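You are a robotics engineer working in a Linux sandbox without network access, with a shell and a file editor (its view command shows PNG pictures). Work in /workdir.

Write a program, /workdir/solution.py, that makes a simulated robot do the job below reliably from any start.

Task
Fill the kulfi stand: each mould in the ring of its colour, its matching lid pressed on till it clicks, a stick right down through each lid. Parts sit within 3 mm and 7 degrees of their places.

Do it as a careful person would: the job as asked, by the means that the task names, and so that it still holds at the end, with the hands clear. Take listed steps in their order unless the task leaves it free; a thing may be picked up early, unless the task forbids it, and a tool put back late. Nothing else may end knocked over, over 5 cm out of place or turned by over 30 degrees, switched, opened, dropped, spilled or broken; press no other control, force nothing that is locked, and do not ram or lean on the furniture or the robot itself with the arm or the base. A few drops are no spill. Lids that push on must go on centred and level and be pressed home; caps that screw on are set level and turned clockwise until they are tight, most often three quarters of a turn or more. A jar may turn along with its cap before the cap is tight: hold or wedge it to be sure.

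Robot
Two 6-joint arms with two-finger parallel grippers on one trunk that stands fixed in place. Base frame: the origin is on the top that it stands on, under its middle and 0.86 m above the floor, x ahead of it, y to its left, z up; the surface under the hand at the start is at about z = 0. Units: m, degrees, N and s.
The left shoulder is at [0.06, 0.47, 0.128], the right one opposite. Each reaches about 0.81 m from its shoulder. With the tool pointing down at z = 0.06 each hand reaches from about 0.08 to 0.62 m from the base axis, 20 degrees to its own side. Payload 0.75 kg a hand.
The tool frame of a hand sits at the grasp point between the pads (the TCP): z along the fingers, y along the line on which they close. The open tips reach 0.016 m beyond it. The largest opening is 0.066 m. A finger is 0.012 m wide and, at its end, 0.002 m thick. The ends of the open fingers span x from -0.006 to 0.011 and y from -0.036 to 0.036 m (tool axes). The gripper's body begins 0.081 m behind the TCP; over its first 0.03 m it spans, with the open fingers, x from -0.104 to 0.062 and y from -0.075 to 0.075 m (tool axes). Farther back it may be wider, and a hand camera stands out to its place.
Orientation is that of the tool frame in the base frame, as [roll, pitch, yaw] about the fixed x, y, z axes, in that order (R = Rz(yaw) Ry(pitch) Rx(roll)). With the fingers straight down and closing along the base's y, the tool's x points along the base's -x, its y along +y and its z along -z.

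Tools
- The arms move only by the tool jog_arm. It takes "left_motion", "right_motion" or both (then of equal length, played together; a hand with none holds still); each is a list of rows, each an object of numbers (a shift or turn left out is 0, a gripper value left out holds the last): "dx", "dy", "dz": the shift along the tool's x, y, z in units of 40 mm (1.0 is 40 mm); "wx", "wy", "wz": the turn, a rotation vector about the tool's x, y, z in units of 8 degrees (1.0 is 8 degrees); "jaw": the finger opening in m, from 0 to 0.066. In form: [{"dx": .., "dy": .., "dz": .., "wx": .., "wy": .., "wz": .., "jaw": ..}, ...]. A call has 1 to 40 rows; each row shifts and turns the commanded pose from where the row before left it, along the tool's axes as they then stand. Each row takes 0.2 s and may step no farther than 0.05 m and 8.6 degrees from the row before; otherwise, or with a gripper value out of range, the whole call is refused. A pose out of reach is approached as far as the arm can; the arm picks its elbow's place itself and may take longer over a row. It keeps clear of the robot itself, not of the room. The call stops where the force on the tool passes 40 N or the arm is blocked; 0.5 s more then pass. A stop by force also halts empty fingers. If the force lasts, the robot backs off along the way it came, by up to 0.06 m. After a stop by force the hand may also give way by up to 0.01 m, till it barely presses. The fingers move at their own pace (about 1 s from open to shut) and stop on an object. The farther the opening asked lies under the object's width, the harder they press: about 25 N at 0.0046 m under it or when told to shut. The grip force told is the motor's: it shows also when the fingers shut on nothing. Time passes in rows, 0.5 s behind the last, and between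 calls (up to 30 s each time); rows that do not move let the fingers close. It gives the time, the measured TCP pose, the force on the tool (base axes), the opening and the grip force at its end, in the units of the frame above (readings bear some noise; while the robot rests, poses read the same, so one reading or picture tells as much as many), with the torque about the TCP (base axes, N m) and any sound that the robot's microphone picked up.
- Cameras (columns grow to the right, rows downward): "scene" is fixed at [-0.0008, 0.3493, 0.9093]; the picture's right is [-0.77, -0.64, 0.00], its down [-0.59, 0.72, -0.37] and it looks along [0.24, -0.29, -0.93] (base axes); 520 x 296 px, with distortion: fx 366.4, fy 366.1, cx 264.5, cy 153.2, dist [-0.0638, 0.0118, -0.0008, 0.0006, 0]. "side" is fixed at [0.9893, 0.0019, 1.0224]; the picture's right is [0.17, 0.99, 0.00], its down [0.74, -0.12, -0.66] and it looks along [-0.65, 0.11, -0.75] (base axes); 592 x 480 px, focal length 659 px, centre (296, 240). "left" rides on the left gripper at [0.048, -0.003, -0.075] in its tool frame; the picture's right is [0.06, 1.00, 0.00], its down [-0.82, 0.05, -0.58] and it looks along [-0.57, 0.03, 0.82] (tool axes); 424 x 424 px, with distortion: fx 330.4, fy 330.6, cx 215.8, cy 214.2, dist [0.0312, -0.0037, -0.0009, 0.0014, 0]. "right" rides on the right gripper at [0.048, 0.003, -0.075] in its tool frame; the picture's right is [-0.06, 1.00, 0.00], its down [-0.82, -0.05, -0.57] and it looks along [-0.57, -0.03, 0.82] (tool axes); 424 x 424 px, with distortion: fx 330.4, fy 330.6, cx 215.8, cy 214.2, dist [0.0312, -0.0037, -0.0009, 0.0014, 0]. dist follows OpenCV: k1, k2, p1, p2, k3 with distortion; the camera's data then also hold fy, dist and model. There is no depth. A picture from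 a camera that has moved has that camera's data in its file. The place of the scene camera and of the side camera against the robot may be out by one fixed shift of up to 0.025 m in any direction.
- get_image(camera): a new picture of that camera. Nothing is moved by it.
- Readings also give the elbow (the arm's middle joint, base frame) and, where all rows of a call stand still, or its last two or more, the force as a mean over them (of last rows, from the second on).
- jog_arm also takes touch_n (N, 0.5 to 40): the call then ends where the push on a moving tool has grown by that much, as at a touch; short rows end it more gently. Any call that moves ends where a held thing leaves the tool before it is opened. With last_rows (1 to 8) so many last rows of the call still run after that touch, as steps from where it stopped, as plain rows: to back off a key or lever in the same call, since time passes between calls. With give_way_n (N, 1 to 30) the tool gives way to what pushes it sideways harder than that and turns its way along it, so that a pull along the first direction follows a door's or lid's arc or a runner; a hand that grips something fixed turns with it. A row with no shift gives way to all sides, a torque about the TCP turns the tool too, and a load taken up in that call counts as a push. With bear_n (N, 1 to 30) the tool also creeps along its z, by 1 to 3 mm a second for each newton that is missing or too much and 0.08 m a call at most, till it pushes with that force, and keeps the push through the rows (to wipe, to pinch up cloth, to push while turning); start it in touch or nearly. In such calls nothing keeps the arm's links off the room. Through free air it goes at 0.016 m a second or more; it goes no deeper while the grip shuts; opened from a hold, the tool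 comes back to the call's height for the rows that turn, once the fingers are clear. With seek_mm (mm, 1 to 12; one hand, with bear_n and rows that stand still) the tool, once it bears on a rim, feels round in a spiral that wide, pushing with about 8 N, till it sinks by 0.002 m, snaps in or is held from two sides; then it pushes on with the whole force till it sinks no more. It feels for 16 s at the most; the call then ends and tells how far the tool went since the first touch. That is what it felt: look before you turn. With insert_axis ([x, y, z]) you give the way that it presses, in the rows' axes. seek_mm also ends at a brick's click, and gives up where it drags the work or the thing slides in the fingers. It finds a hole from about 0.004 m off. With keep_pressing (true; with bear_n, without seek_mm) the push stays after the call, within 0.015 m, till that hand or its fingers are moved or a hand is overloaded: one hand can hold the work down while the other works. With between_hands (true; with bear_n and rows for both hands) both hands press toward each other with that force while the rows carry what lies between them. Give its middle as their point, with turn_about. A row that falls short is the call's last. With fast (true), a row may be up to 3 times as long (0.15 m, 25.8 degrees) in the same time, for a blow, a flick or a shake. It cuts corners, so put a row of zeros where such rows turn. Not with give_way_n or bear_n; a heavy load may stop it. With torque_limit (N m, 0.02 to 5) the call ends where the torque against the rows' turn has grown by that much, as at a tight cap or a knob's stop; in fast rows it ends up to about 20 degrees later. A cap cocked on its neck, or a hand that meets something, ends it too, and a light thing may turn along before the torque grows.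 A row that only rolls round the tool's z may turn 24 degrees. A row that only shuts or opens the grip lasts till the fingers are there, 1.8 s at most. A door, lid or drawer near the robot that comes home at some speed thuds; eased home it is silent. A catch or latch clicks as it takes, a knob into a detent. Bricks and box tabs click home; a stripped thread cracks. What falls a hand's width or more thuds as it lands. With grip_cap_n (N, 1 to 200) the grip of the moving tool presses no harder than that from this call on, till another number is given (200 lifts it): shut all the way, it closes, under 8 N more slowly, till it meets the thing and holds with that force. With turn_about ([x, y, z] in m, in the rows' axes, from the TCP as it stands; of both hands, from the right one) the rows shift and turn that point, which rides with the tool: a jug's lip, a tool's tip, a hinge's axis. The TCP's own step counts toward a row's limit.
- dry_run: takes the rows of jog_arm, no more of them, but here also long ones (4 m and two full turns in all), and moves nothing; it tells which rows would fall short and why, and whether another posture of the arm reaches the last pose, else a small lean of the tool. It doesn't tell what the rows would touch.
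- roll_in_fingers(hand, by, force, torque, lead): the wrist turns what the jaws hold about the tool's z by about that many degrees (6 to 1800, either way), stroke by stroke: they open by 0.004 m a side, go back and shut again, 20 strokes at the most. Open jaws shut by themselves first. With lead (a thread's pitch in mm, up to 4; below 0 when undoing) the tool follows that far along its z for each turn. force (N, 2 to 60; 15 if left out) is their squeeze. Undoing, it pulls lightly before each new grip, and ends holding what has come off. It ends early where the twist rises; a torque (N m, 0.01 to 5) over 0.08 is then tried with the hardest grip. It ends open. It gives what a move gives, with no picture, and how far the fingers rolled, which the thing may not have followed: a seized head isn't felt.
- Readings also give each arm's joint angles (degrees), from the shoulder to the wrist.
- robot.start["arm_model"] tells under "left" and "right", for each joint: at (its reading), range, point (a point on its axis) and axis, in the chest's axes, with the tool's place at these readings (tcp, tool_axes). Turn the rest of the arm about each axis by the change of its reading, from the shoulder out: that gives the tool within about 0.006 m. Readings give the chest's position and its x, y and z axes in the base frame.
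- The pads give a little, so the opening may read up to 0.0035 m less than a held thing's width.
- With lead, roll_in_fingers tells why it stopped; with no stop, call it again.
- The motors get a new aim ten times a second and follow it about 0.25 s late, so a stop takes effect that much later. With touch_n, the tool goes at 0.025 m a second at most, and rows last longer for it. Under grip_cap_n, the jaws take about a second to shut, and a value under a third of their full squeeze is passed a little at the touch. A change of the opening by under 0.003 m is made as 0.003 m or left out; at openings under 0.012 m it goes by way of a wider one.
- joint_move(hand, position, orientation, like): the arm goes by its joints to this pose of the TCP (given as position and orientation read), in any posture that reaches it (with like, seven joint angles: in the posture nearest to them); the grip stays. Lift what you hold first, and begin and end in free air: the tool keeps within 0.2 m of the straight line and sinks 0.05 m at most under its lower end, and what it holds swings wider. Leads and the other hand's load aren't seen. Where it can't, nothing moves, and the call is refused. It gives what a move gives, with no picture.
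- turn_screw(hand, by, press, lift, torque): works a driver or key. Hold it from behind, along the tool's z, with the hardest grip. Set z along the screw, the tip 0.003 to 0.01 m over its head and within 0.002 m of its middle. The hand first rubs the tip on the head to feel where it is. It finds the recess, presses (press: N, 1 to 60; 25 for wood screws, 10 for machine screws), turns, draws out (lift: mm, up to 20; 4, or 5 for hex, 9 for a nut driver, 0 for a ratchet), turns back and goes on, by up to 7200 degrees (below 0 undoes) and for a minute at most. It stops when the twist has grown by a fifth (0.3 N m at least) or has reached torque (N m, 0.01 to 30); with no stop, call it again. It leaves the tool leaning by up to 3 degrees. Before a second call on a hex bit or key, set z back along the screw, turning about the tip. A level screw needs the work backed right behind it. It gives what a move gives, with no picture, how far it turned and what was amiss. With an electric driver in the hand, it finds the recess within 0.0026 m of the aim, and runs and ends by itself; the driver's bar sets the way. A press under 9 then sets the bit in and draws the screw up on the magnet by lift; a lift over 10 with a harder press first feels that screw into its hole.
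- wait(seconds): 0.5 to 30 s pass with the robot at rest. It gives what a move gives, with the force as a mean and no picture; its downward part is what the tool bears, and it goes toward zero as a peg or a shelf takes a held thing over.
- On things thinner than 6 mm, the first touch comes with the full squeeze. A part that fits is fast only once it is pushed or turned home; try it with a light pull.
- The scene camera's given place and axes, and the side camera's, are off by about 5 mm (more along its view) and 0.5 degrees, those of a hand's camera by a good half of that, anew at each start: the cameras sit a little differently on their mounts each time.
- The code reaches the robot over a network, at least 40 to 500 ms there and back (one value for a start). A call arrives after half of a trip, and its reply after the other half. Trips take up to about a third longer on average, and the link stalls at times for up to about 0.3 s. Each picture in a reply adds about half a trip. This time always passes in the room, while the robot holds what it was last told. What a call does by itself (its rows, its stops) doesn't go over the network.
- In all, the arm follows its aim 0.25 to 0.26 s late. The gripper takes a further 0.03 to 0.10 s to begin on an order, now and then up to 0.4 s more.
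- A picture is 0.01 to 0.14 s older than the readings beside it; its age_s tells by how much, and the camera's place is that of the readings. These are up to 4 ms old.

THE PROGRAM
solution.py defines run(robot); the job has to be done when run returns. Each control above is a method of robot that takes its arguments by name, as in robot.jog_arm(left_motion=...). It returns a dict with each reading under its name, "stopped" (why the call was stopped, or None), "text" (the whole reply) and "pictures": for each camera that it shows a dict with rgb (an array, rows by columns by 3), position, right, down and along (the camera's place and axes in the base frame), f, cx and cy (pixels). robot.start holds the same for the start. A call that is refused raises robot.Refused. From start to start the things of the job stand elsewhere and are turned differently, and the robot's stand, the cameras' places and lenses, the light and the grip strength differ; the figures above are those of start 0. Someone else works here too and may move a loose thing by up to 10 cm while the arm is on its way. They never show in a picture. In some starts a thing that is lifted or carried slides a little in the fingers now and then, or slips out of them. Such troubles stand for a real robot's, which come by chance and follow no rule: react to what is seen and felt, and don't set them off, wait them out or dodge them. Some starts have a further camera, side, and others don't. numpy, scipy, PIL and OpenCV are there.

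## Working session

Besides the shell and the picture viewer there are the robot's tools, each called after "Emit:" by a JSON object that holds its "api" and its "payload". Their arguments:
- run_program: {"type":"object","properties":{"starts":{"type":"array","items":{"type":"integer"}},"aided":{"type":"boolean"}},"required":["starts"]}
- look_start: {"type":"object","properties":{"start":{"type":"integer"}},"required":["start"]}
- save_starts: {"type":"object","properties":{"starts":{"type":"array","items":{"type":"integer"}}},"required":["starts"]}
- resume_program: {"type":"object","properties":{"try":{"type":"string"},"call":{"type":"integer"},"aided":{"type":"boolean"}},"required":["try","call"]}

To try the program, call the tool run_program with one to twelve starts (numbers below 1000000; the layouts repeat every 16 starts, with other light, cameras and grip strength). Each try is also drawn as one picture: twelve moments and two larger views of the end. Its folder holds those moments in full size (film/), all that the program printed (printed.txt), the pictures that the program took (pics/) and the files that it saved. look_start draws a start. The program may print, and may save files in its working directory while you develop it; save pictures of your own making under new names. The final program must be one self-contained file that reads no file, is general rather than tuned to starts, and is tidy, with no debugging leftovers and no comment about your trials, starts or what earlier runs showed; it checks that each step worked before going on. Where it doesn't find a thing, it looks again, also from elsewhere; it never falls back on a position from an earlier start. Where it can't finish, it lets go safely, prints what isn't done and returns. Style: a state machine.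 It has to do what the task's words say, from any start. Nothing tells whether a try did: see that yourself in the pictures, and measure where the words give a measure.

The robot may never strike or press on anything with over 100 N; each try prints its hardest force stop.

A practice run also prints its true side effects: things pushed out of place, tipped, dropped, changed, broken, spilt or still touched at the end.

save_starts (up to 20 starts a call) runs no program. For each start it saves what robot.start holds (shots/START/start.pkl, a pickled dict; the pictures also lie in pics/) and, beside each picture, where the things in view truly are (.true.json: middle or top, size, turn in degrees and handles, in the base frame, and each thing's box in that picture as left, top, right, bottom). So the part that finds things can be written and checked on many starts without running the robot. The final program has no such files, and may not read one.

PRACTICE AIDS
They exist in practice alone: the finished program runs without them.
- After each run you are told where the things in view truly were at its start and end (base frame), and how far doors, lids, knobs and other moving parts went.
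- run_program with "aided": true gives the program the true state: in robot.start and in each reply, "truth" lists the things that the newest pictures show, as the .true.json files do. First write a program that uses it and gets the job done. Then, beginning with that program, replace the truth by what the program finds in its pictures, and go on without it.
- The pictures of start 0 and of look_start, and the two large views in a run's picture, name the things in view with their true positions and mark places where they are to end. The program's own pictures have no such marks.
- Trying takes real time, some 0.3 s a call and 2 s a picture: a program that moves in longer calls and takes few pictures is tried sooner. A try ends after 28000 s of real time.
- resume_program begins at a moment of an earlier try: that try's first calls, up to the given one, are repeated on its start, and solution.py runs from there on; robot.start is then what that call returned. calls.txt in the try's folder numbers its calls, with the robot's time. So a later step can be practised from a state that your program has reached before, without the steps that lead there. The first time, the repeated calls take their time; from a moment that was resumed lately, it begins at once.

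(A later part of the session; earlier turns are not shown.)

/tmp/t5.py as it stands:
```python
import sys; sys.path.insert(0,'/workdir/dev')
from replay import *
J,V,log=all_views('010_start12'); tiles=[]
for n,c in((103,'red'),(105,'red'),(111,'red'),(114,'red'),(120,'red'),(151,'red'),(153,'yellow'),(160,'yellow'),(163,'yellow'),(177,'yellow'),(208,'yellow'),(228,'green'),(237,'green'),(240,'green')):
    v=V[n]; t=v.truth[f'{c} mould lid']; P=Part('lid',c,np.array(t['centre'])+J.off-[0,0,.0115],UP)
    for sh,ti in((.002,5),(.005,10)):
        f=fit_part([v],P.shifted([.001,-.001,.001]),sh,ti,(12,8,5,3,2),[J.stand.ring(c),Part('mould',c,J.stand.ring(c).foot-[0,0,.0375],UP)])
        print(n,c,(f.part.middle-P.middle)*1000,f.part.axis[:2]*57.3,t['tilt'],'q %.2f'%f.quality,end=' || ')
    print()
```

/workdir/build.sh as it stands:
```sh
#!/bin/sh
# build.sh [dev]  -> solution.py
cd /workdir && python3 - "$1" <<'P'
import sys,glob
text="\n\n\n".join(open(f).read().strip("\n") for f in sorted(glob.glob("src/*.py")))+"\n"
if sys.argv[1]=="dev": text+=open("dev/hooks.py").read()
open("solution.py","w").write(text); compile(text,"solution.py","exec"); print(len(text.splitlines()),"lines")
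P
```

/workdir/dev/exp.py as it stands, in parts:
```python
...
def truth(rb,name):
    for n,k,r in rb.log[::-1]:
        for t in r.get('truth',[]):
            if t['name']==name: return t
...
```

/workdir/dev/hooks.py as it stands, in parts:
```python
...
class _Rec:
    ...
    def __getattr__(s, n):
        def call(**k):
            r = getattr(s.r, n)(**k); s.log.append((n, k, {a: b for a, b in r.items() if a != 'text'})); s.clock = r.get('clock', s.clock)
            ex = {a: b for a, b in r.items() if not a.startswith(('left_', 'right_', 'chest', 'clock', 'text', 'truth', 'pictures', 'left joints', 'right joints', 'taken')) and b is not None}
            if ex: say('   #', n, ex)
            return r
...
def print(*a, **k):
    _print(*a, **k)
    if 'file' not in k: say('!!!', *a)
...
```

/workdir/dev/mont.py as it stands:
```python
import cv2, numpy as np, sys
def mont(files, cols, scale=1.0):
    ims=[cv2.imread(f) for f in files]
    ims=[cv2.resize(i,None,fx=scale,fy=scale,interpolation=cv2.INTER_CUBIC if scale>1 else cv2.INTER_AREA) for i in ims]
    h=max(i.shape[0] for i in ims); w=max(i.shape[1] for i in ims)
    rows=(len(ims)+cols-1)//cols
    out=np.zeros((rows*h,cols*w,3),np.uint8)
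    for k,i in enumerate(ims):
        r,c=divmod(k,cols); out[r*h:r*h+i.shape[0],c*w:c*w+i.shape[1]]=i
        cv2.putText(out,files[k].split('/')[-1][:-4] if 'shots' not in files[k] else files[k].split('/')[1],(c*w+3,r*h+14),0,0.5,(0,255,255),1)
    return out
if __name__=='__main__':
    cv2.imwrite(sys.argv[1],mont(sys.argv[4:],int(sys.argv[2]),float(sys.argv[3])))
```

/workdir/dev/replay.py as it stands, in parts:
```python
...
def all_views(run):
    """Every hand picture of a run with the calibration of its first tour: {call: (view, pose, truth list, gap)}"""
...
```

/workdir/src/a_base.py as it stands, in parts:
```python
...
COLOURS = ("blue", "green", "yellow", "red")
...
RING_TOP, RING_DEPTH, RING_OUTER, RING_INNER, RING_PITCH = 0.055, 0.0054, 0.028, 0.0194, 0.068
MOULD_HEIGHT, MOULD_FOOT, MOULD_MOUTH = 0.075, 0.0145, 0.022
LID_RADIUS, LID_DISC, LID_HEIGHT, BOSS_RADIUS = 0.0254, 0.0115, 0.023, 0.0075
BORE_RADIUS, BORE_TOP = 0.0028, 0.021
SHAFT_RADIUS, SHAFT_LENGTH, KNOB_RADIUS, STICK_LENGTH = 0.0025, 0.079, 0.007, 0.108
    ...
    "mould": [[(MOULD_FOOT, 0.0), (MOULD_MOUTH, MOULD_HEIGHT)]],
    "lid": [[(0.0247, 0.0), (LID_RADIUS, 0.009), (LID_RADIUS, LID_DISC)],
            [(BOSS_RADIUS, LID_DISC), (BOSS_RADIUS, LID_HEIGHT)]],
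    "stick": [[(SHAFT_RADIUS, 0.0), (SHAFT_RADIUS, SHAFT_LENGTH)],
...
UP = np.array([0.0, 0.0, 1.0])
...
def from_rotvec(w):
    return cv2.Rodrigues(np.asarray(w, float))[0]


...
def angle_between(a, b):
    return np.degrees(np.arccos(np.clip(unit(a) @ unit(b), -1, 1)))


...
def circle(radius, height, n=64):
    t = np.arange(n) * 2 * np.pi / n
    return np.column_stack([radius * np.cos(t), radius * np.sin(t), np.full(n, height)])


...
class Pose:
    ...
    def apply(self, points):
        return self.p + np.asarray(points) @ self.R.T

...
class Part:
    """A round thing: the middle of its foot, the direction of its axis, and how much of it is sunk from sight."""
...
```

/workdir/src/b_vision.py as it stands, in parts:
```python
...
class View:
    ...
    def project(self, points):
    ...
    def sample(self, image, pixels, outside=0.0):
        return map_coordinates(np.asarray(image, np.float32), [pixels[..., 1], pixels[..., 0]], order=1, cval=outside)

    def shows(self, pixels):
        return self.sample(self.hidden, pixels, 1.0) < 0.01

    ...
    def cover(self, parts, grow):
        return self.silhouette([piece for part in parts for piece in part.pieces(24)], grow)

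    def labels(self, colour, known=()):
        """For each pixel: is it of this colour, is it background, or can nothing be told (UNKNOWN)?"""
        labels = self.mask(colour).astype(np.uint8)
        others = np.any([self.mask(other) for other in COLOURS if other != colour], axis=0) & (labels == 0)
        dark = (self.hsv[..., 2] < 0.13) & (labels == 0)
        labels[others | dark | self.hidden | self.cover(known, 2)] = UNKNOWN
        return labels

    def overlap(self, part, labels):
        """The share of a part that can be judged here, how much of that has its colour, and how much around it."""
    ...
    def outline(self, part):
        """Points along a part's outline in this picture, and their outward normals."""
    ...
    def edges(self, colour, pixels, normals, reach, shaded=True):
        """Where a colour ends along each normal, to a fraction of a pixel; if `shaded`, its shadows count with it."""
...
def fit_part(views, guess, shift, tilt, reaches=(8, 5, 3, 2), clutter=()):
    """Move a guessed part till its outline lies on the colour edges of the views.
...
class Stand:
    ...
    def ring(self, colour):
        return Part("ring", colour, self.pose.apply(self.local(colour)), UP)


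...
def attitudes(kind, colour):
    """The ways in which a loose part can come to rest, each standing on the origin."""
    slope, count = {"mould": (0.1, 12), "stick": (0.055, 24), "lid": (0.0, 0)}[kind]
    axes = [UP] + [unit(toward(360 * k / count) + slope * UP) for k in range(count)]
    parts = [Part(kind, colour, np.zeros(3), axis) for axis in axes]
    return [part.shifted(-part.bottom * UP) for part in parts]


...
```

```bash
cd /workdir && python3 - <<'P'
s=open('src/a_base.py').read()
s=s.replace("LID_RADIUS, LID_DISC, LID_HEIGHT, BOSS_RADIUS = 0.0254, 0.0115, 0.023, 0.0075","LID_RADIUS, LID_DISC, LID_HEIGHT, BOSS_RADIUS = 0.02535, 0.0113, 0.023, 0.0075")
s=s.replace("BORE_RADIUS, BORE_TOP = 0.0028, 0.021","BORE_RADIUS, BORE_TOP = 0.00265, 0.0209")
s=s.replace('''    "lid": [[(0.0247, 0.0), (LID_RADIUS, 0.009), (LID_RADIUS, LID_DISC)],
            [(BOSS_RADIUS, LID_DISC), (BOSS_RADIUS, LID_HEIGHT)]],''','''    "lid": [[(LID_RADIUS, 0.0), (LID_RADIUS, LID_DISC)], [(BOSS_RADIUS, LID_DISC), (BOSS_RADIUS, LID_HEIGHT)]],''')
open('src/a_base.py','w').write(s)
P
python3 /tmp/t5.py | cut -c1-60
cat > /tmp/t8.py <<'P'
import sys; sys.path.insert(0,'/workdir/dev')
import exp
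from replay import *
J,V,log=all_views('010_start12'); data=[]
for n,v in V.items():
  if n>102 or n<20: continue
  for c in COLOURS:
    t=v.truth.get(f'{c} kulfi mould')
    if t is None or t['tilt']>1: continue
    seated=abs(t['centre'][2]-.055)<.002
    P=Part('mould',c,np.array(t['centre'])+J.off-[0,0,.0375],UP,.0375*seated); d=np.linalg.norm(P.middle-v.camera.p)
    if d>0.22 or v.overlap(P,v.labels(c))[0]<0.4: continue
    cl=[J.stand.ring(c)]
    F=fit_part([v],P,.002,1,(8,5,3,2),cl); f=F.part
    if F.quality<0.8: continue
    pts,nr=v.outline(f); px=v.project(pts); fo,ok=v.edges(c,px,nr,3); ok&=v.shows(px)&(v.sample(v.cover(cl,3),px)<.01)
    if ok.sum()>30: data.append((v,P,fo[ok][::2],np.zeros((0,2)),n,c,angle_between(UP,v.camera.p-P.middle),d))
print([(d[4],d[5],int(d[6]),int(d[7]*1e3)) for d in data])
def sd(poly,pts):
    a=poly; b=np.roll(poly,-1,0); e=b-a; L=np.linalg.norm(e,axis=1); nr=e[:,::-1]*[1,-1]/L[:,None]
    if ((a-a.mean(0))*nr).sum()<0: nr=-nr
    return ((pts[:,None]-a)*nr).sum(2).max(1)
def hull(px): return px[cv2.convexHull(np.float32(px),returnPoints=False)[:,0]]
def res(x,shape):
    pieces=shape(x[:NS]); out=[]
    for k,(v,P,E,B,*_) in enumerate(data):
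        y=x[NS+5*k:NS+5*k+5]; R=from_rotvec(np.radians([y[3],y[4],0])); body=Pose(P.middle+y[:3]*1e-3-R@[0,0,.0375],R)
        out+=[np.min([sd(hull(v.project(body.apply(np.vstack([circle(r*1e-3,h*1e-3,96) for r,h in prof])))),E) for prof in pieces],0),y[:3]/1.0*.3,y[3:]/.7*.3]
    return np.concatenate(out)
for name,x0,shape in(('old',[0.],lambda s:[[(14.5,0),(22,75)]]),
   ('free',[14.5,0,22,75],lambda s:[[(s[0],s[1]),(s[2],s[3])]]),
   ('bead',[14.5,0,21.5,22.2,73,75],lambda s:[[(s[0],s[1]),(s[2],74)],[(s[3],s[4]),(s[3],s[5])]]),
   ('round',[13,0,14.7,2,22,75],lambda s:[[(s[0],s[1]),(s[2],s[3]),(s[4],s[5])]])):
    NS=len(x0); r=least_squares(res,np.append(x0,np.zeros(5*len(data))),args=(shape,),loss='soft_l1',f_scale=.3,max_nfev=15)
    print(name,r.x[:NS],'cost %.1f'%r.cost,'mean z %.2f'%r.x[NS+2::5].mean(),'tilt rms %.2f'%np.sqrt((r.x[NS+3::5]**2+r.x[NS+4::5]**2).mean()))
P
time python3 /tmp/t8.py
```

```text
103 red [ 1.16 -0.27  0.44] [-0.06 -0.09] 0 q 0.94 || 103 re
105 red [ 1.08 -0.21  0.43] [ 0.05 -0.12] 0 q 0.97 || 105 re
111 red [0.77 0.6  1.16] [0.07 0.68] 0 q 0.98 || 111 red [0.
114 red [0.6  0.33 0.91] [-3.66  1.59] 4 q 0.95 || 114 red [
120 red [ 1.14 -0.13  0.42] [-0.16 -0.08] 0 q 1.00 || 120 re
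151 red [ 0.84 -0.47  0.35] [0.13 0.09] 0 q 1.00 || 151 red 
153 yellow [-0.7  -0.98 -0.12] [ 0.18 -0.29] 0 q 0.96 || 153
160 yellow [0.75 0.65 2.17] [-1.04  0.53] 1 q 1.00 || 160 ye
163 yellow [ 0.65 -0.03  1.21] [-1.18 -0.21] 1 q 0.96 || 163
177 yellow [ 0.26 -0.18  0.84] [0.63 0.38] 0 q 0.99 || 177 y
208 yellow [-0.1   0.07  0.8 ] [0.47 0.22] 0 q 0.98 || 208 y
228 green [1.27 0.26 0.4 ] [0.04 0.05] 0 q 0.84 || 228 green
237 green [0.56 0.08 1.36] [-0.08  0.38] 0 q 0.96 || 237 gre
240 green [-0.19 -0.13  1.16] [-2.55  1.99] 3 q 0.85 || 240 
[(21, 'red', 14, 187), (23, 'green', 48, 211), (23, 'red', 18, 147), (29, 'blue', 29, 219), (29, 'red', 22, 119), (32, 'red', 22, 119), (40, 'red', 33, 205), (42, 'yellow', 13, 186), (44, 'blue', 47, 202), (44, 'yellow', 18, 145), (44, 'red', 53, 219), (49, 'yellow', 22, 118), (52, 'yellow', 22, 119), (58, 'blue', 28, 203), (58, 'yellow', 33, 203), (58, 'red', 20, 181), (60, 'green', 14, 186), (62, 'green', 18, 147), (69, 'green', 23, 117), (72, 'green', 23, 118), (81, 'green', 33, 203), (81, 'yellow', 20, 181), (83, 'blue', 13, 186), (85, 'blue', 18, 146), (85, 'green', 52, 215), (91, 'blue', 22, 119), (94, 'blue', 23, 120), (101, 'blue', 33, 203), (101, 'green', 20, 180)]
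old [-3.06] cost 25.8 mean z 0.47 tilt rms 0.75
free [15.21  0.46 22.06 75.04] cost 18.2 mean z 0.02 tilt rms 0.31
bead [15.3   0.49 21.9  22.08 74.38 74.92] cost 15.9 mean z 0.05 tilt rms 0.37
round [13.    0.   15.21  1.   22.04 75.19] cost 18.3 mean z -0.03 tilt rms 0.30
real	1m20.857s
user	1m26.718s
sys	0m0.472s
```

```bash
cd /workdir && sed -i 's/MOULD_HEIGHT, MOULD_FOOT, MOULD_MOUTH = 0.075, 0.0145, 0.022/MOULD_HEIGHT, MOULD_FOOT, MOULD_MOUTH = 0.075, 0.0152, 0.02205/' src/a_base.py && sed -i 's/"mould": (0.1, 12)/"mould": (0.09, 12)/' src/b_vision.py && ./build.sh dev
```

```text
1487 lines
```

Emit:
{"api": "run_program", "payload": {"starts": [12,0,1,2], "aided": true}}

```text
start 12: the program ran to its end; ended at 1081 s after 503 calls; force stops 1, the hardest at 46 N; side effects: none; picture: runs/011_start12/film.png
truly, at the start (base frame, m): red kulfi mould middle [0.208, 0.129, 0.046], turned -111.0 degrees; kulfi stick middle [0.236, -0.024, 0.062], turned -90.0 degrees; yellow kulfi mould middle [0.192, 0.347, 0.046], turned 50.0 degrees; kulfi stick middle [0.296, -0.024, 0.062], turned -90.0 degrees; green kulfi mould middle [0.179, 0.015, 0.046], turned -108.0 degrees; kulfi stick middle [0.356, -0.024, 0.062], turned -90.0 degrees; blue kulfi mould middle [0.22, 0.245, 0.046], turned -90.0 degrees; kulfi stick middle [0.416, -0.025, 0.062], turned -90.0 degrees; red mould lid middle [0.355, 0.415, 0.02], turned -90.0 degrees; yellow mould lid middle [0.456, 0.095, 0.02], turned 115.0 degrees; green mould lid middle [0.265, 0.415, 0.02], turned -90.0 degrees; blue mould lid middle [0.41, 0.309, 0.02], turned 93.0 degrees; rolling pin middle [0.35, 0.535, 0.019], turned -90.0 degrees; coconut scraper crank middle [0.46,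 -0.177, 0.11], turned to 0.0 degrees (shut 0.0, open 360.0); grey parts board middle [0.325, 0.2, 0.024], turned -90.0 degrees; kulfi stand middle [0.32, 0.2, 0.032], turned -90.0 degrees
truly, at the end (base frame, m): red kulfi mould middle [0.32, 0.301, 0.055], turned -67.0 degrees; kulfi stick middle [0.32, 0.165, 0.08], turned -70.0 degrees; yellow kulfi mould middle [0.32, 0.234, 0.055], turned 42.0 degrees; kulfi stick middle [0.32, 0.098, 0.08], turned 167.0 degrees; green kulfi mould middle [0.32, 0.165, 0.055], turned -96.0 degrees; kulfi stick middle [0.32, 0.234, 0.08], turned -76.0 degrees; blue kulfi mould middle [0.32, 0.098, 0.055], turned -101.0 degrees; kulfi stick middle [0.32, 0.301, 0.08], turned -142.0 degrees; red mould lid middle [0.32, 0.301, 0.095], turned -103.0 degrees; yellow mould lid middle [0.32, 0.234, 0.095], turned -105.0 degrees; green mould lid middle [0.32, 0.165, 0.095], turned -115.0 degrees; blue mould lid middle [0.32, 0.098, 0.095], turned -104.0 degrees; spice box lid middle [0.3, -0.53, 0.072], turned -90.0 degrees; kulfi stand middle [0.32, 0.2, 0.032], turned -90.0 degrees; grey parts board middle [0.325, 0.2, 0.024], turned -90.0 degrees; round spice box middle [0.3, -0.53, 0.028], turned -90.0 degrees
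truly, parts that move: coconut scraper crank turns from 0 (shut) to 360 (open) degrees: 0 at the start, 0 to 0 on the way, 0 at the end; lime press lever turns from 0 (shut) to 100 (open) degrees: 100 at the start, 100 to 100 on the way, 100 at the end; coffee mill crank turns from 0 (shut) to 360 (open) degrees: 0 at the start, 0 to 0 on the way, 0 at the end
set_down: stopped in row 12 (left hand): the force on the tool passed its limit at 46 N (the readings are from after the stop); the commanded pose is now the measured one
Not done: the stick at the yellow ring, the stick at the red ring

start 0: the program ran to its end; ended at 1329 s after 596 calls; force stops 1, the hardest at 40 N; side effects: none; picture: runs/011_start0/film.png
truly, at the start (base frame, m): red kulfi mould middle [0.213, 0.127, 0.046], turned -23.0 degrees; kulfi stick middle [0.236, -0.025, 0.062], turned -90.0 degrees; yellow kulfi mould middle [0.133, 0.318, 0.018], turned -113.0 degrees; kulfi stick middle [0.296, -0.024, 0.062], turned -90.0 degrees; green kulfi mould middle [0.22, 0.065, 0.046], turned -90.0 degrees; kulfi stick middle [0.356, -0.024, 0.062], turned -90.0 degrees; blue kulfi mould middle [0.184, 0.227, 0.046], turned 148.0 degrees; kulfi stick middle [0.416, -0.024, 0.062], turned -90.0 degrees; red mould lid middle [0.38, 0.39, 0.02], turned 38.0 degrees; yellow mould lid middle [0.481, 0.098, 0.018], turned -116.0 degrees; green mould lid middle [0.265, 0.415, 0.02], turned -90.0 degrees; blue mould lid middle [0.396, 0.267, 0.02], turned -85.0 degrees; coconut scraper crank middle [0.46, -0.177, 0.11], turned to 0.0 degrees (shut 0.0, open 360.0); grey parts board middle [0.325, 0.2, 0.024], turned -90.0 degrees; kulfi stand middle [0.32, 0.2, 0.032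], turned -90.0 degrees; lime press lever middle [0.655, 0.38, 0.307], turned to 100.0 degrees (shut 0.0, open 100.0)
truly, at the end (base frame, m): red kulfi mould middle [0.319, 0.301, 0.057], turned 11.0 degrees; kulfi stick middle [0.321, 0.099, 0.08], turned -85.0 degrees; yellow kulfi mould middle [0.133, 0.318, 0.018], turned -113.0 degrees; kulfi stick middle [0.319, 0.166, 0.08], turned -75.0 degrees; green kulfi mould middle [0.319, 0.166, 0.055], turned -62.0 degrees; kulfi stick middle [0.392, 0.394, 0.013], turned 8.0 degrees; blue kulfi mould middle [0.32, 0.099, 0.055], turned 146.0 degrees; kulfi stick middle [0.319, 0.294, 0.081], turned -58.0 degrees; red mould lid middle [0.319, 0.291, 0.096], turned 54.0 degrees; yellow mould lid middle [0.481, 0.099, 0.018], turned -116.0 degrees; green mould lid middle [0.319, 0.166, 0.095], turned -116.0 degrees; blue mould lid middle [0.32, 0.099, 0.095], turned 18.0 degrees; spice box lid middle [0.3, -0.53, 0.072], turned -90.0 degrees; kulfi stand middle [0.319, 0.201, 0.032], turned -90.0 degrees; grey parts board middle [0.325, 0.2, 0.024], turned -90.0 degrees; round spice box middle [0.3, -0.53, 0.028], turned -90.0 degrees
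truly, parts that move: coconut scraper crank turns from 0 (shut) to 360 (open) degrees: 0 at the start, 0 to 0 on the way, 0 at the end; lime press lever turns from 0 (shut) to 100 (open) degrees: 100 at the start, 100 to 100 on the way, 100 at the end; coffee mill crank turns from 0 (shut) to 360 (open) degrees: 0 at the start, 0 to 0 on the way, 0 at the end
grip: the arm fell short
grip: the arm fell short
grip: the arm fell short
grip: the arm fell short
grip: the arm fell short
grip: the arm fell short
grip: the stick is not between the fingers
grip: the stick is not between the fingers
grip: stopped in row 1 (left hand): the force on the tool passed its limit at 40 N (the readings are from after the stop); the commanded pose is now the measured one
Not done: the mould at the yellow ring, the lid at the yellow ring, the stick at the yellow ring, the stick at the red ring

start 1: the program ran to its end; ended at 1321 s after 667 calls; force stops 1, the hardest at 43 N; side effects: none; picture: runs/011_start1/film.png
truly, at the start (base frame, m): red kulfi mould middle [0.184, 0.134, 0.046], turned -109.0 degrees; kulfi stick middle [0.236, -0.025, 0.062], turned -90.0 degrees; yellow kulfi mould middle [0.22, 0.335, 0.046], turned -90.0 degrees; kulfi stick middle [0.296, -0.024, 0.062], turned -90.0 degrees; green kulfi mould middle [0.22, 0.065, 0.046], turned -90.0 degrees; kulfi stick middle [0.356, -0.024, 0.062], turned -90.0 degrees; blue kulfi mould middle [0.22, 0.245, 0.046], turned -90.0 degrees; kulfi stick middle [0.416, -0.024, 0.062], turned -90.0 degrees; red mould lid middle [0.368, 0.439, 0.02], turned -80.0 degrees; yellow mould lid middle [0.422, 0.049, 0.02], turned 76.0 degrees; green mould lid middle [0.265, 0.415, 0.02],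 turned -90.0 degrees; blue mould lid middle [0.482, 0.277, 0.018], turned 76.0 degrees; coconut scraper crank middle [0.46, -0.177, 0.11], turned to 0.0 degrees (shut 0.0, open 360.0); grey parts board middle [0.325, 0.2, 0.024], turned -90.0 degrees; kulfi stand middle [0.32, 0.2, 0.032], turned -90.0 degrees; coconut half middle [0.24, -0.24, 0.025], turned -90.0 degrees
truly, at the end (base frame, m): red kulfi mould middle [0.319, 0.302, 0.057], turned -103.0 degrees; kulfi stick middle [0.319, 0.098, 0.08], turned -75.0 degrees; yellow kulfi mould middle [0.319, 0.234, 0.055], turned -104.0 degrees; kulfi stick middle [0.587, 0.353, 0.005], turned 1.0 degrees; green kulfi mould middle [0.321, 0.166, 0.057], turned -61.0 degrees; kulfi stick middle [0.319, 0.234, 0.08], turned -46.0 degrees; blue kulfi mould middle [0.32, 0.098, 0.055], turned -97.0 degrees; kulfi stick middle [0.31, 0.303, 0.081], turned 119.0 degrees; red mould lid middle [0.305, 0.303, 0.095], turned -128.0 degrees; yellow mould lid middle [0.319, 0.234, 0.095], turned 95.0 degrees; green mould lid middle [0.329, 0.175, 0.095], turned -96.0 degrees; blue mould lid middle [0.32, 0.098, 0.095], turned -85.0 degrees; spice box lid middle [0.3, -0.53, 0.072], turned -90.0 degrees; kulfi stand middle [0.32, 0.2, 0.032], turned -90.0 degrees; grey parts board middle [0.325, 0.2, 0.024], turned -90.0 degrees; round spice box middle [0.3, -0.53, 0.028], turned -90.0 degrees
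truly, parts that move: coconut scraper crank turns from 0 (shut) to 360 (open) degrees: 0 at the start, 0 to 0 on the way, 0 at the end; lime press lever turns from 0 (shut) to 100 (open) degrees: 100 at the start, 100 to 100 on the way, 100 at the end; coffee mill crank turns from 0 (shut) to 360 (open) degrees: 0 at the start, 0 to 0 on the way, 0 at the end
set_down: stopped in row 9 (left hand): the held thing left the tool; the commanded pose is now the measured one
set_down: stopped in row 14 (left hand): the force on the tool passed its limit at 43 N (the readings are from after the stop); the commanded pose is now the measured one
approach: the stick cannot be reached
approach: the stick cannot be reached
Not done: the stick at the green ring, the stick at the yellow ring, the stick at the red ring

start 2: the program ran to its end; ended at 1379 s after 646 calls; force stops 1, the hardest at 50 N; side effects: none; picture: runs/011_start2/film.png
truly, at the start (base frame, m): red kulfi mould middle [0.22, 0.155, 0.046], turned -90.0 degrees; kulfi stick middle [0.236, -0.024, 0.062], turned -90.0 degrees; yellow kulfi mould middle [0.18, 0.388, 0.046], turned 50.0 degrees; kulfi stick middle [0.296, -0.024, 0.062], turned -90.0 degrees; green kulfi mould middle [0.138, 0.058, 0.018], turned -66.0 degrees; kulfi stick middle [0.356, -0.024, 0.062], turned -90.0 degrees; blue kulfi mould middle [0.179, 0.234, 0.046], turned 127.0 degrees; kulfi stick middle [0.416, -0.024, 0.062], turned -90.0 degrees; red mould lid middle [0.355, 0.415, 0.02], turned -90.0 degrees; yellow mould lid middle [0.467, 0.111, 0.02], turned 76.0 degrees; green mould lid middle [0.265, 0.415, 0.02], turned -90.0 degrees; blue mould lid middle [0.461, 0.334, 0.02], turned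 -113.0 degrees; coconut scraper crank middle [0.46, -0.177, 0.11], turned to 0.0 degrees (shut 0.0, open 360.0); grey parts board middle [0.325, 0.2, 0.024], turned -90.0 degrees; kulfi stand middle [0.32, 0.2, 0.032], turned -90.0 degrees; rolling pin middle [0.35, 0.535, 0.019], turned -90.0 degrees
truly, at the end (base frame, m): red kulfi mould middle [0.32, 0.302, 0.055], turned -59.0 degrees; kulfi stick middle [0.311, 0.238, 0.081], turned -59.0 degrees; yellow kulfi mould middle [0.319, 0.234, 0.057], turned 25.0 degrees; kulfi stick middle [0.1, 0.364, 0.005], turned 132.0 degrees; green kulfi mould middle [0.32, 0.165, 0.055], turned 151.0 degrees; kulfi stick middle [0.551, 0.294, 0.005], turned 150.0 degrees; blue kulfi mould middle [0.32, 0.098, 0.055], turned 128.0 degrees; kulfi stick middle [0.32, 0.302, 0.08], turned 149.0 degrees; red mould lid middle [0.32, 0.302, 0.095], turned -108.0 degrees; yellow mould lid middle [0.306, 0.24, 0.095], turned 165.0 degrees; green mould lid middle [0.32, 0.165, 0.095], turned -126.0 degrees; blue mould lid middle [0.32, 0.098, 0.095], turned 33.0 degrees; spice box lid middle [0.3, -0.53, 0.072], turned -90.0 degrees; kulfi stand middle [0.32, 0.2, 0.032], turned -90.0 degrees; grey parts board middle [0.325, 0.2, 0.024], turned -90.0 degrees; round spice box middle [0.3, -0.53, 0.028], turned -90.0 degrees
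truly, parts that move: coconut scraper crank turns from 0 (shut) to 360 (open) degrees: 0 at the start, 0 to 0 on the way, 0 at the end; lime press lever turns from 0 (shut) to 100 (open) degrees: 100 at the start, 100 to 100 on the way, 100 at the end; coffee mill crank turns from 0 (shut) to 360 (open) degrees: 0 at the start, 0 to 0 on the way, 0 at the end
set_down: stopped in row 13 (left hand): the force on the tool passed its limit at 50 N (the readings are from after the stop); the commanded pose is now the measured one
approach: the stick cannot be reached
approach: the stick cannot be reached
approach: the stick cannot be reached
approach: the stick cannot be reached
approach: the stick cannot be reached
approach: the stick cannot be reached
approach: the stick cannot be reached
approach: the stick cannot be reached
Not done: the stick at the blue ring, the stick at the green ring, the stick at the yellow ring, the stick at the red ring
```

```bash
cd /workdir && grep -n "stick" runs/011_start12/log.txt | grep -n "APPROACH" | head -3; awk '/APPROACH \(.stick/{f=1} f' runs/011_start12/log.txt | grep -v 'loose\|cal ' | cut -c1-190 | head -90
```

```text
5:376:248  482 APPROACH ('stick', 'red') 1
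20:434:286  572 APPROACH ('stick', 'yellow') 1
34:511:328  670 APPROACH ('stick', 'yellow') 2
248  482 APPROACH ('stick', 'red') 1
249  492      mv 37 [385.8 -15.6 174.9] hd 149 ln -20 lead [ 0.9 -1.4 -2.3] F [-4.2  6.8 -1.7] gap 66.0 q [59, 36, 49, -11, 77, -150]
250  492     still True [100.   99.9  99.7]
250  492     fit stick mid [411.4 -31.9  60.4] ax [ 0.2 -0.8 57.3] moved [-0.2 -1.9  0. ] seen 1.00 q 0.13 | err [-0.5 -4.6 -1.6] tilt 1/1
250  492 TAKE ('stick', 'red') 1
251  494      mv 5 [399.7 -20.9 133.1] hd 149 ln -20 lead [ 1.3  0.1 -4.1] F [-1.4  2.   0.6] gap 66.0 q 
252  494     still True [100.   99.9  99.8]
253  497      mv 5 [407.6 -26.  105.3] hd 149 ln -19 lead [ 1.4  0.2 -2.4] F [-2.6  3.3 -0.2] gap 36.5 q 
254  498      mv 2 [408.5 -27.2 104.4] hd 149 ln -20 lead [ 0.7  0.7 -1.8] F [-3.3  6.2 -0.8] gap 36.5 q 
254  498     centred: miss [ 0.6  0.4 -1.7]
255  500      mv 1 [409.1 -28.2 104.1] hd 149 ln -19 lead [ 0.1  1.7 -1.5] F [-1.4  3.   0.1] gap 12.7 q 
256  502      mv 7 [410.5 -29.  160.3] hd 149 ln -20 lead [-0.   0.7 -0.7] F [-4.4  7.7 -3. ] gap 12.7 q 
256  502 CARRY ('stick', 'red') 1
257  511      mv 39 [267.4 329.6 238.4] hd -30 ln -19 lead [-0.7  0.9  3.3] F [ 3.7 -2.8  1. ] gap 12.7 q [33, -8, 100, 0, 108, 5]
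258  511     fit stick mid [264.4 331.1 194.5] ax [-0.   0.6 57.3] moved [0. 0. 0.] seen 0.31 q 0.00 | err [-0.5  1.4 -1.5] tilt 1/4
258  511     fit stick mid [268.9 331.9 192.8] ax [-5.7 -2.1 57. ] moved [ 4.5  0.9 -1.8] seen 0.30 q 0.54 | err [ 4.   2.3 -3.2] tilt 6/4
258  511 SET_DOWN ('stick', 'red') 1
259  514      mv 8 [319.4 299.7 232.2] hd -30 ln -23 lead [ 2.6  0.2 -0.2] F [-4.5  2.9 -2.1] gap 12.7 q 
260  516      mv 4 [319.4 299.7 210.9] hd -30 ln -23 lead [ 1.1  1.4 -2.6] F [0.8 0.2 2.1] gap 12.7 q 
261  516     fit stick mid [317.3 300.3 164.9] ax [ 0.8  1.5 57.3] moved [ 1.   0.4 -0.1] seen 0.33 q 0.74 | err [ 3.5  2.7 -3.1] tilt 2/6
261  516     fit stick mid [318.4 299.7 165.5] ax [-0.7  2.4 57.2] moved [ 2.1 -0.2  0.5] seen 0.33 q 0.75 | err [ 4.5  2.  -2.5] tilt 2/6
262  518      mv 2 [320.  300.7 210.2] hd -30 ln -23 lead [ 1.   1.4 -1.7] F [-1.2  0.7  1.2] gap 12.7 q 
262  518     centred: miss [-0.2 -0.3 84.2]
263  520      mv 3 [320.6 300.2 202.1] hd -30 ln -23 lead [ 0.3  1.9 -4.3] F [ 0.4 -0.2  5.5] gap 12.7 q 
264  521      mv 2 [320.9 300.1 201.7] hd -30 ln -23 lead [-0.1  2.  -6.5] F [ 0.7 -0.1 11.2] gap 12.9 q 
265  522      mv 2 [321.1 300.  200.8] hd -30 ln -23 lead [-0.3  2.2 -6.7] F [ 1.4  0.2 12.5] gap 12.9 q 
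265  522     lowered: left 1.3 point [319.  298.5 101.2]
266  526    # jog_arm {'stopped': 'stopped in row 12 (left hand): the force on the tool passed its limit at 46 N (the readings are from after the stop); the commanded pose is now the measure
266  526 !!! set_down: stopped in row 12 (left hand): the force on the tool passed its limit at 46 N (the readings are from after the stop); the commanded pose is now the measured one
266  526 RECOVER ('stick', 'red') 1
267  527    # jog_arm {'heard': 'thud', 'stops so far': '1, the hardest at 46 N'}
267  527      mv 1 [317.8 296.3 150.4] hd -31 ln -22 lead [-0.3 -0.4 -0.1] F [-2.1  1.9 -0.5] gap 27.9 q 
268  529    # jog_arm {'stops so far': '1, the hardest at 46 N'}
268  529      mv 5 [320.8 295.3 208.7] hd -31 ln -22 lead [-2.9  1.1  7.2] F [ 1.  -1.9 -2.5] gap 27.9 q 
268  529 SURVEY ('stick', 'red') 2
269  534    # jog_arm {'stops so far': '1, the hardest at 46 N'}
269  534      mv 21 [247.5 168.  258.5] hd 25 ln -8 lead [-1.3  0.7  6.5] F [ 0.9 -2.   0.4] gap 66.0 q [54, 0, 84, 7, 97, 81]
271  538    # jog_arm {'stops so far': '1, the hardest at 46 N'}
271  538      mv 11 [310.5 263.3 268.9] hd 85 ln -21 lead [-0.7 -0.1  2.7] F [ 3.  -1.2  1.2] gap 66.0 q [28, -13, 99, 18, 85, 114]
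273  544    # jog_arm {'stops so far': '1, the hardest at 46 N'}
273  544      mv 23 [161.8 383.8 271.4] hd -4 ln -23 lead [-1.2  0.8 -0.7] F [ 2.  -0.8  0.9] gap 66.0 q [27, -30, 113, 9, 117, 27]
275  548    # jog_arm {'stops so far': '1, the hardest at 46 N'}
275  548      mv 9 [109.6 412.8 259.3] hd -26 ln -8 lead [ 0.2  1.  -1.2] F [ 1.  -0.6  2.2] gap 66.0 q [42, -49, 122, 1, 114, 19]
277  554    # jog_arm {'stops so far': '1, the hardest at 46 N'}
277  554      mv 25 [397.9 390.8 267.8] hd -80 ln -23 lead [1.2 2.  3. ] F [-4.4  1.5 -1.8] gap 66.0 q [24, 5, 79, -21, 108, -59]
279  559    # jog_arm {'stops so far': '1, the hardest at 46 N'}
279  559      mv 16 [326.  117.1 267.6] hd -125 ln -24 lead [-0.8 -0.6  3. ] F [-3.1  6.4 -3.4] gap 66.0 q [62, 25, 50, -25, 114, -69]
281  565    # jog_arm {'stops so far': '1, the hardest at 46 N'}
281  565      mv 21 [126.7 218.3 257.6] hd -65 ln -9 lead [-1.5  0.7  2.9] F [ 1.  -4.1  2. ] gap 66.0 q [74, -13, 99, 0, 102, 11]
283  568    # jog_arm {'stops so far': '1, the hardest at 46 N'}
283  568      mv 10 [280.8 183.6 254.4] hd -65 ln -7 lead [ 4.6 -1.3  2.1] F [-3.5  2.7 -2.1] gap 66.0 q [53, 5, 79, -3, 102, -10]
285  572    # jog_arm {'stops so far': '1, the hardest at 46 N'}
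285  572      mv 11 [266.5 151.  255.6] hd -30 ln -7 lead [-0.9 -2.1  0.9] F [-2.1  2.  -1.7] gap 66.0 q [56, 8, 74, 1, 103, 27]
286  572   seated [('mould', 'red'), ('mould', 'yellow'), ('mould', 'green'), ('mould', 'blue'), ('lid', 'red'), ('lid', 'yellow'), ('lid', 'green'), ('lid', 'blue')] cpu 14.3
286  572 APPROACH ('stick', 'yellow') 1
287  591    # jog_arm {'stops so far': '1, the hardest at 46 N'}
287  591      mv 15 [347.7 -17.2 177.4] hd -59 ln 9 lead [-1.8 -2.9  0.5] F [-3.7  6.4 -1.2] gap 66.0 q [59, 39, 40, -1, 90, 2]
288  591     still True [100.   98.5  60.8]
288  591     fit stick mid [351.4 -27.   61. ] ax [ 1.1  0.5 57.3] moved [0.1 0.  0. ] seen 1.00 q 0.37 | err [-0.4 -0.6 -1. ] tilt 1/1
288  591 TAKE ('stick', 'yellow') 1
289  593    # jog_arm {'stops so far': '1, the hardest at 46 N'}
289  593      mv 4 [351.8 -25.1 137. ] hd -59 ln 9 lead [-3.4  0.4 -4.2] F [ 0.8 -1.2  1.4] gap 66.0 q 
290  593     still True [100.   97.9  58.1]
291  596    # jog_arm {'stops so far': '1, the hardest at 46 N'}
291  596      mv 5 [352.8 -28.8 107.9] hd -59 ln 10 lead [-2.3 -0.  -2.8] F [1.2 0.  2.2] gap 36.4 q 
291  596     centred: miss [ 0.2 -0.  -0.4]
292  598    # jog_arm {'stops so far': '1, the hardest at 46 N'}
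292  598      mv 1 [352.4 -28.8 103.9] hd -59 ln 10 lead [-1.8 -0.1  1.1] F [ 0.3 -0.3  3. ] gap 12.9 q 
293  600    # jog_arm {'stops so far': '1, the hardest at 46 N'}
293  600      mv 7 [352.2 -29.  158.4] hd -59 ln 10 lead [-0.6 -1.2  1. ] F [-4.2  7.8 -2.4] gap 12.9 q 
293  600 CARRY ('stick', 'yellow') 1
294  607    # jog_arm {'stops so far': '1, the hardest at 46 N'}
294  607      mv 28 [275.6 272.2 237.4] hd -45 ln 10 lead [-1.7  2.6  4.4] F [ 2.7 -2.4  1.9] gap 12.7 q [42, -19, 109, -1, 80, -1]
295  607     fit stick mid [276.8 274.6 195. ] ax [-1.9 -0.2 57.3] moved [2.8 0.9 0.9] seen 0.56 q 0.24 | err [ 5.  1. -0.] tilt 2/1
295  607     fit stick mid [268.5 281.2 196.3] ax [-10.5   8.4  55.7] moved [-5.5  7.5  2.2] seen 0.63 q 0.11 | err [-3.3  7.5  1.3] tilt 14/1
295  607 SET_DOWN ('stick', 'yellow') 1
296  610    # jog_arm {'stops so far': '1, the hardest at 46 N'}
296  610      mv 6 [314.8 231.4 227.3] hd -45 ln 10 lead [ 3.2 -3.1  3.5] F [-2.7  2.6 -1.6] gap 12.7 q 
297  611    # jog_arm {'stops so far': '1, the hardest at 46 N'}
297  611      mv 4 [316.  231.4 208.8] hd -45 ln 10 lead [ 0.1 -1.4 -2.7] F [ 0.3 -0.9  1.4] gap 12.7 q 
298  611     fit stick mid [313.8 234.  165.5] ax [ 2.7 -0.8 57.2] moved [-0.6  0.5  0.2] seen 0.57 q 0.44 | err [ 1.   0.3 -1.5] tilt 3/1
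298  611     fit stick mid [313.6 234.3 169.3] ax [-0.7  2.3 57.3] moved [-0.9  0.8  4. ] seen 0.54 q 0.49 | err [0.7 0.6 2.3] tilt 2/1
299  613    # jog_arm {'stops so far': '1, the hardest at 46 N'}
299  613      mv 2 [316.4 231.1 205.7] hd -45 ln 9 lead [ 0.5 -2.1  0.4] F [-1.8  0.5 -2.3] gap 12.7 q 
300  615    # jog_arm {'stops so far': '1, the hardest at 46 N'}
300  615      mv 2 [318.  230.  204.8] hd -45 ln 9 lead [ 0.2 -2.   1.3] F [-2.4  1.8 -1.1] gap 12.7 q 
300  615     centred: miss [-0.2  0.3 80.6]
301  616    # jog_arm {'stops so far': '1, the hardest at 46 N'}
301  616      mv 3 [319.6 227.7 201.9] hd -45 ln 10 lead [-1.4  0.2 -3. ] F [-0.4  0.3  1.9] gap 12.7 q 
302  617    # jog_arm {'stops so far': '1, the hardest at 46 N'}
```

```bash
cd /workdir && sed -i "s/'right joints', 'taken'))/'right joints', 'taken', 'stops so far'))/" dev/hooks.py && cd runs/011_start12 && python3 ../../dev/mont.py /tmp/m.png 4 0.47 a250_approach.jpg a252_take.jpg a258_carry.jpg a261_set_down.jpg a288_approach.jpg a290_take.jpg a295_carry.jpg a298_set_down.jpg
```

```text
(no output)
```

View /tmp/m.png

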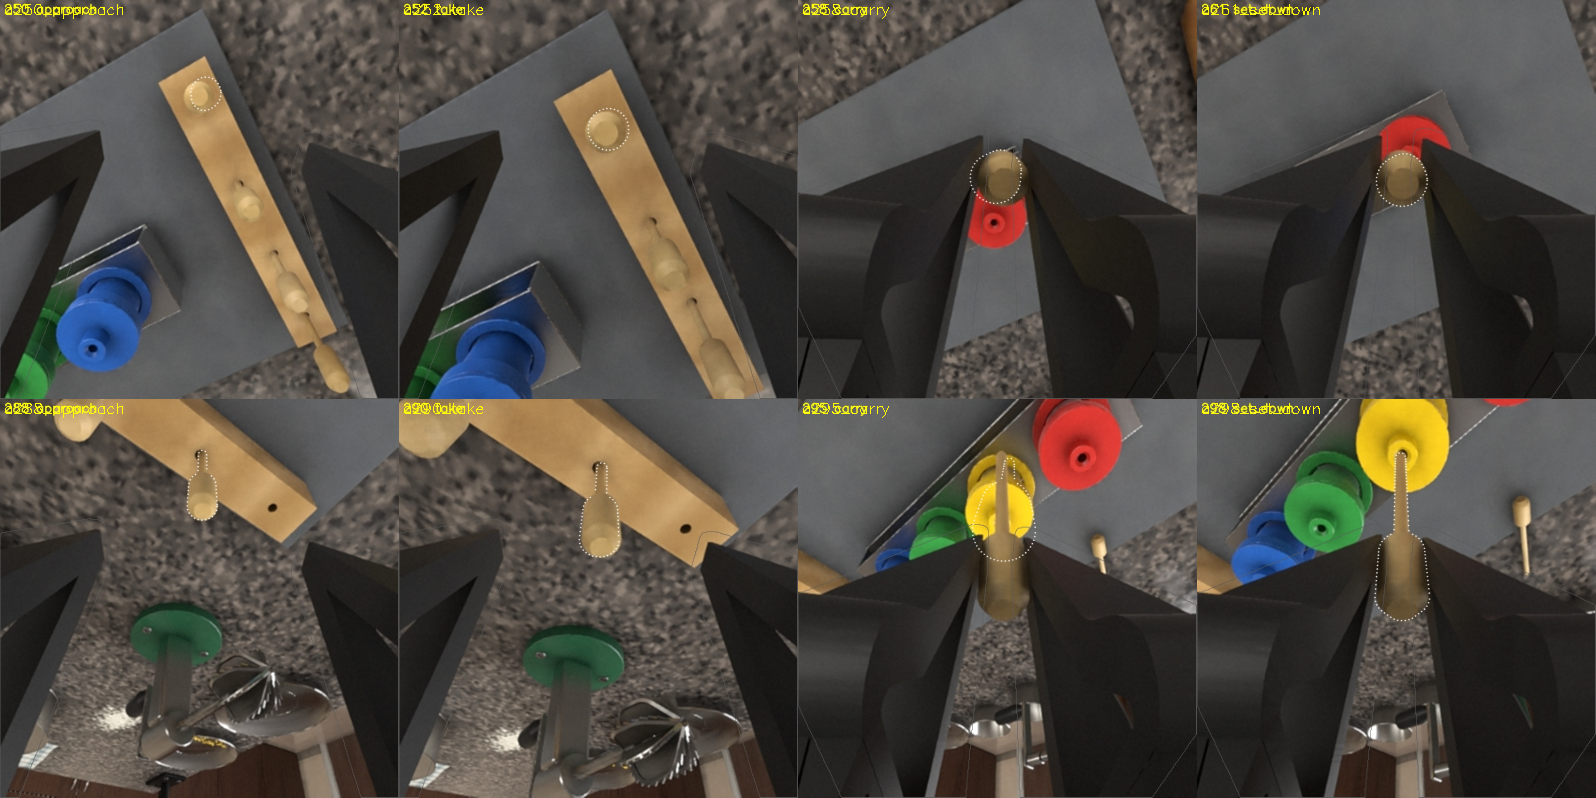

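```bash
cd /workdir && awk "/APPROACH \(.mould., .yellow/{f=1} f" runs/011_start0/log.txt | grep -v 'loose\|cal \|stops so' | cut -c1-190 | head -12; grep -m1 -A13 'SURVEY' runs/011_start0/log.txt >/dev/null; grep 'loose' runs/011_start0/log.txt | head -12 | cut -c1-150; echo; awk "/APPROACH \(.mould., .green/{f=1} f" runs/011_start2/log.txt | grep -v 'loose\|cal \|stops so' | cut -c1-190 | head -36
```

```text
 83  158 APPROACH ('mould', 'yellow') 1
 84  167      mv 36 [ 52.8 307.2  73. ] hd -2 ln 49 lead [-0.9  2.2  2.3] F [-2.3 -2.6 -1.9] gap 65.5 q [130, -1, 141, -28, 83, 138]
 85  167     still True [99.2 91.1 18.5]
 85  167     fit yellow mould mid [132.3 321.2  19.5] ax [-57.    0.5   5.4] moved [ 1.6  1.5 -0.5] seen 1.00 q 0.95 | err [ 0.1 -1.2  1.5] tilt 85/85
 85  167 TAKE ('mould', 'yellow') 1
 86  168    # jog_arm {'left hand out of reach, approached as far as the arm can': "row 2 (row 2: the arm would meet the robot's body; short by 0.013 m and 0.0 degrees)"}
 86  168      mv 4 [ 58.9 308.3  69.6] hd -2 ln 50 lead [ 26.9   9.4 -23.8] F [-1.7 -1.   2. ] gap 65.5 q 
 86  168 !!! grip: the arm fell short
 86  168 RECOVER ('mould', 'yellow') 1
 87  169      mv 1 [ 59.  308.3  69.5] hd -2 ln 50 lead [-0.1 -0.   0.1] F [ 0.1 -0.7  1.6] gap 65.5 q 
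 88  171      mv 6 [ 60.9 307.7 127.5] hd -2 ln 50 lead [-3.1 -0.6  4.4] F [ 0.2 -0.8 -3. ] gap 65.5 q 
 88  171 SURVEY ('mould', 'yellow') 1
 19   43   loose blue mould mid [182.7 229.9  48. ] ax [ 0.4  0.2 57.3] | err [-0.4 -1.5  2. ] tilt 0/0
 19   43   loose blue lid mid [394.5 272.2  20.5] ax [ 1.7 -0.3 57.3] | err [-0.7  0.8  0.5] tilt 2/0
 19   43   loose green lid mid [261.6 418.7  20.9] ax [ 0.8  0.1 57.3] | err [-2.5 -0.7  0.9] tilt 1/0
 19   43   loose green mould mid [220.5  68.2  46.7] ax [ 0.4  0.2 57.3] | err [ 1.3 -1.2  0.7] tilt 0/0
 19   43   loose yellow lid mid [481.3 104.1  18.2] ax [15.4  0.  55.2] | err [1.2 1.7 0.2] tilt 16/16
 19   43   loose yellow mould mid [130.7 319.7  20. ] ax [-56.9   0.5   6.8] | err [-1.4 -2.7  2. ] tilt 83/85
 19   43   loose red mould mid [212.9 130.2  47.3] ax [ 0.6  0.1 57.3] | err [ 0.8 -1.2  1.3] tilt 1/0
 19   43   loose red lid mid [376.9 395.   20.2] ax [ 0.6 -0.5 57.3] | err [-2.3  0.6  0.2] tilt 1/0
 19   43   loose stick mid [237.8 -22.2  60.9] ax [ 0.1 -0.1 57.3] | err [ 2.7 -1.6 -1.1] tilt 0/1
 19   43   loose stick mid [418.8 -19.2  60.3] ax [ 0.2  0.  57.3] | err [ 3.7  0.3 -1.7] tilt 0/1
 19   43   loose stick mid [298.  -20.1  60.8] ax [ 0.2  0.  57.3] | err [ 2.9 -0.5 -1.2] tilt 0/1
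106  209   loose blue lid mid [394.4 271.9  20.3] ax [ 0.7  0.  57.3] | err [-0.8  0.5  0.3] tilt 1/0

 75  152 APPROACH ('mould', 'green') 1
 76  160      mv 32 [84.  74.  92.4] hd 0 ln 25 lead [-1.5  0.1 -3.9] F [ 0.2 -0.6  1.2] gap 66.1 q [100, 7, 114, -37, 56, 120]
 77  160     still True [100.   81.3   5.4]
 77  160     fit green mould mid [134.4  53.7  18.9] ax [-57.    1.2   6.2] moved [-0.1 -0.6 -0.5] seen 1.00 q 0.99 | err [-2.8  3.2  0.9] tilt 84/85
 77  160 TAKE ('mould', 'green') 1
 78  162      mv 5 [101.5  64.9  52.9] hd 1 ln 25 lead [ 0.8 -0.8 -2.1] F [-0.2  0.9  2. ] gap 66.1 q 
 79  162     still True [100.   81.4   0.4]
 80  164      mv 5 [112.4  55.9  30.6] hd 1 ln 24 lead [ 0.9 -2.3 -1.5] F [-0.7  3.5  0.6] gap 66.1 q 
 80  164     centred: miss [0.4 0.2 2.2]
 81  166      mv 1 [112.9  53.9  31.3] hd 0 ln 25 lead [ 0.5 -0.2 -1.4] F [0.  2.3 2. ] gap 39.8 q 
 82  168      mv 6 [113.   52.5  79.3] hd 0 ln 25 lead [ 1.  -0.9  9.2] F [-0.1 -0.5 -3.2] gap 39.8 q 
 82  168 CARRY ('mould', 'green') 1
 84  179      mv 51 [368.6 158.1 149.3] hd -180 ln -59 lead [ 1.   2.5 -1.8] F [-0.6 -1.2  1.6] gap 39.8 q [66, 6, 118, -77, 56, -69]
 85  179     fit green mould mid [379.9 156.6 126. ] ax [ 2.   2.2 57.2] moved [ 1.2 -0.7 -0.9] seen 0.80 q 0.85 | err [ 0.7 -1.8 -1. ] tilt 3/3
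 85  179     fit green mould mid [380.1 156.6 125.8] ax [ 2.3  2.2 57.2] moved [ 1.4 -0.8 -1.1] seen 0.80 q 0.85 | err [ 0.9 -1.9 -1.2] tilt 3/3
 85  179 SET_DOWN ('mould', 'green') 1
 86  182      mv 6 [307.8 157.7 140.8] hd 180 ln -61 lead [-2.   1.7  3.2] F [ 1.9 -3.7 -1.9] gap 39.8 q 
 87  183      mv 4 [307.3 158.6 119.8] hd -180 ln -61 lead [-1.5  0.3 -2.2] F [ 0.4 -0.3  1.6] gap 39.8 q 
 88  183     fit green mould mid [319.4 158.3  96.7] ax [-1.  -0.1 57.3] moved [ 0.6  0.1 -0.3] seen 0.46 q 0.91 | err [ 0.3 -0.2 -1.3] tilt 1/0
 88  183     fit green mould mid [319.6 158.3  96.8] ax [-1.9 -0.2 57.3] moved [ 0.8  0.1 -0.2] seen 0.46 q 0.91 | err [ 0.5 -0.1 -1.2] tilt 2/0
 89  184      mv 2 [305.6 158.  119.1] hd 180 ln -61 lead [-1.   1.  -1.5] F [ 0.4 -0.6  1.7] gap 39.8 q 
 89  184     centred: miss [-0.5 -0.3 40.5]
 90  186      mv 3 [305.8 157.7 109.8] hd 180 ln -61 lead [-1.2  1.4 -2.2] F [ 0.1 -1.   1.9] gap 39.8 q 
 91  187      mv 2 [305.2 157.8 109. ] hd 180 ln -61 lead [-0.6  1.2 -2. ] F [ 0.2 -0.5  1.2] gap 39.8 q 
 91  187     lowered: left -0.1 point [317.8 158.   47.9]
 92  189      mv 7 [305.9 158.   79.9] hd 180 ln -61 lead [-1.3  1.2 -3.3] F [-0.1 -0.9  2.4] gap 39.8 q 
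 93  190      mv 2 [305.9 158.2  77.7] hd 180 ln -61 lead [-1.3  1.1 -2.4] F [-0.1 -0.4  0.5] gap 39.8 q 
 93  190     lowered: left -0.9 point [318.9 158.2  16.6]
 94  191      mv 1 [305.6 158.5  76.9] hd 180 ln -61 lead [-1.   0.7 -1.6] F [-0.1  1.   1.3] gap 65.8 q 
 95  192      mv 4 [269.8 158.4  95.1] hd 180 ln -61 lead [-0.5  0.4  4.3] F [ 1.  -2.5 -2.2] gap 65.8 q 
 95  192 CHECK ('mould', 'green') 1
 96  198      mv 25 [369.3 152.  158.4] hd 176 ln 9 lead [ 0.8  1.6 -3.8] F [ 0.7 -0.9  1.8] gap 65.8 q [43, 22, 73, 3, 93, -142]
 97  198     fit green mould mid [318.4 157.8  55.4] ax [ 0.2 -0.1 57.3] moved [-0.2 -0.6  0.4] seen 0.50 q 1.00 | err [-0.8  0.4  0.4] tilt 0/0
 97  198 APPROACH ('lid', 'red') 1
 98  206      mv 36 [360.3 405.1 105.8] hd -8 ln -1 lead [0.1 3.8 4.1] F [ 5.  -1.  -0.2] gap 65.8 q [11, -4, 119, -2, 67, 1]
 99  206     still True [100.   99.4   6.2]
```

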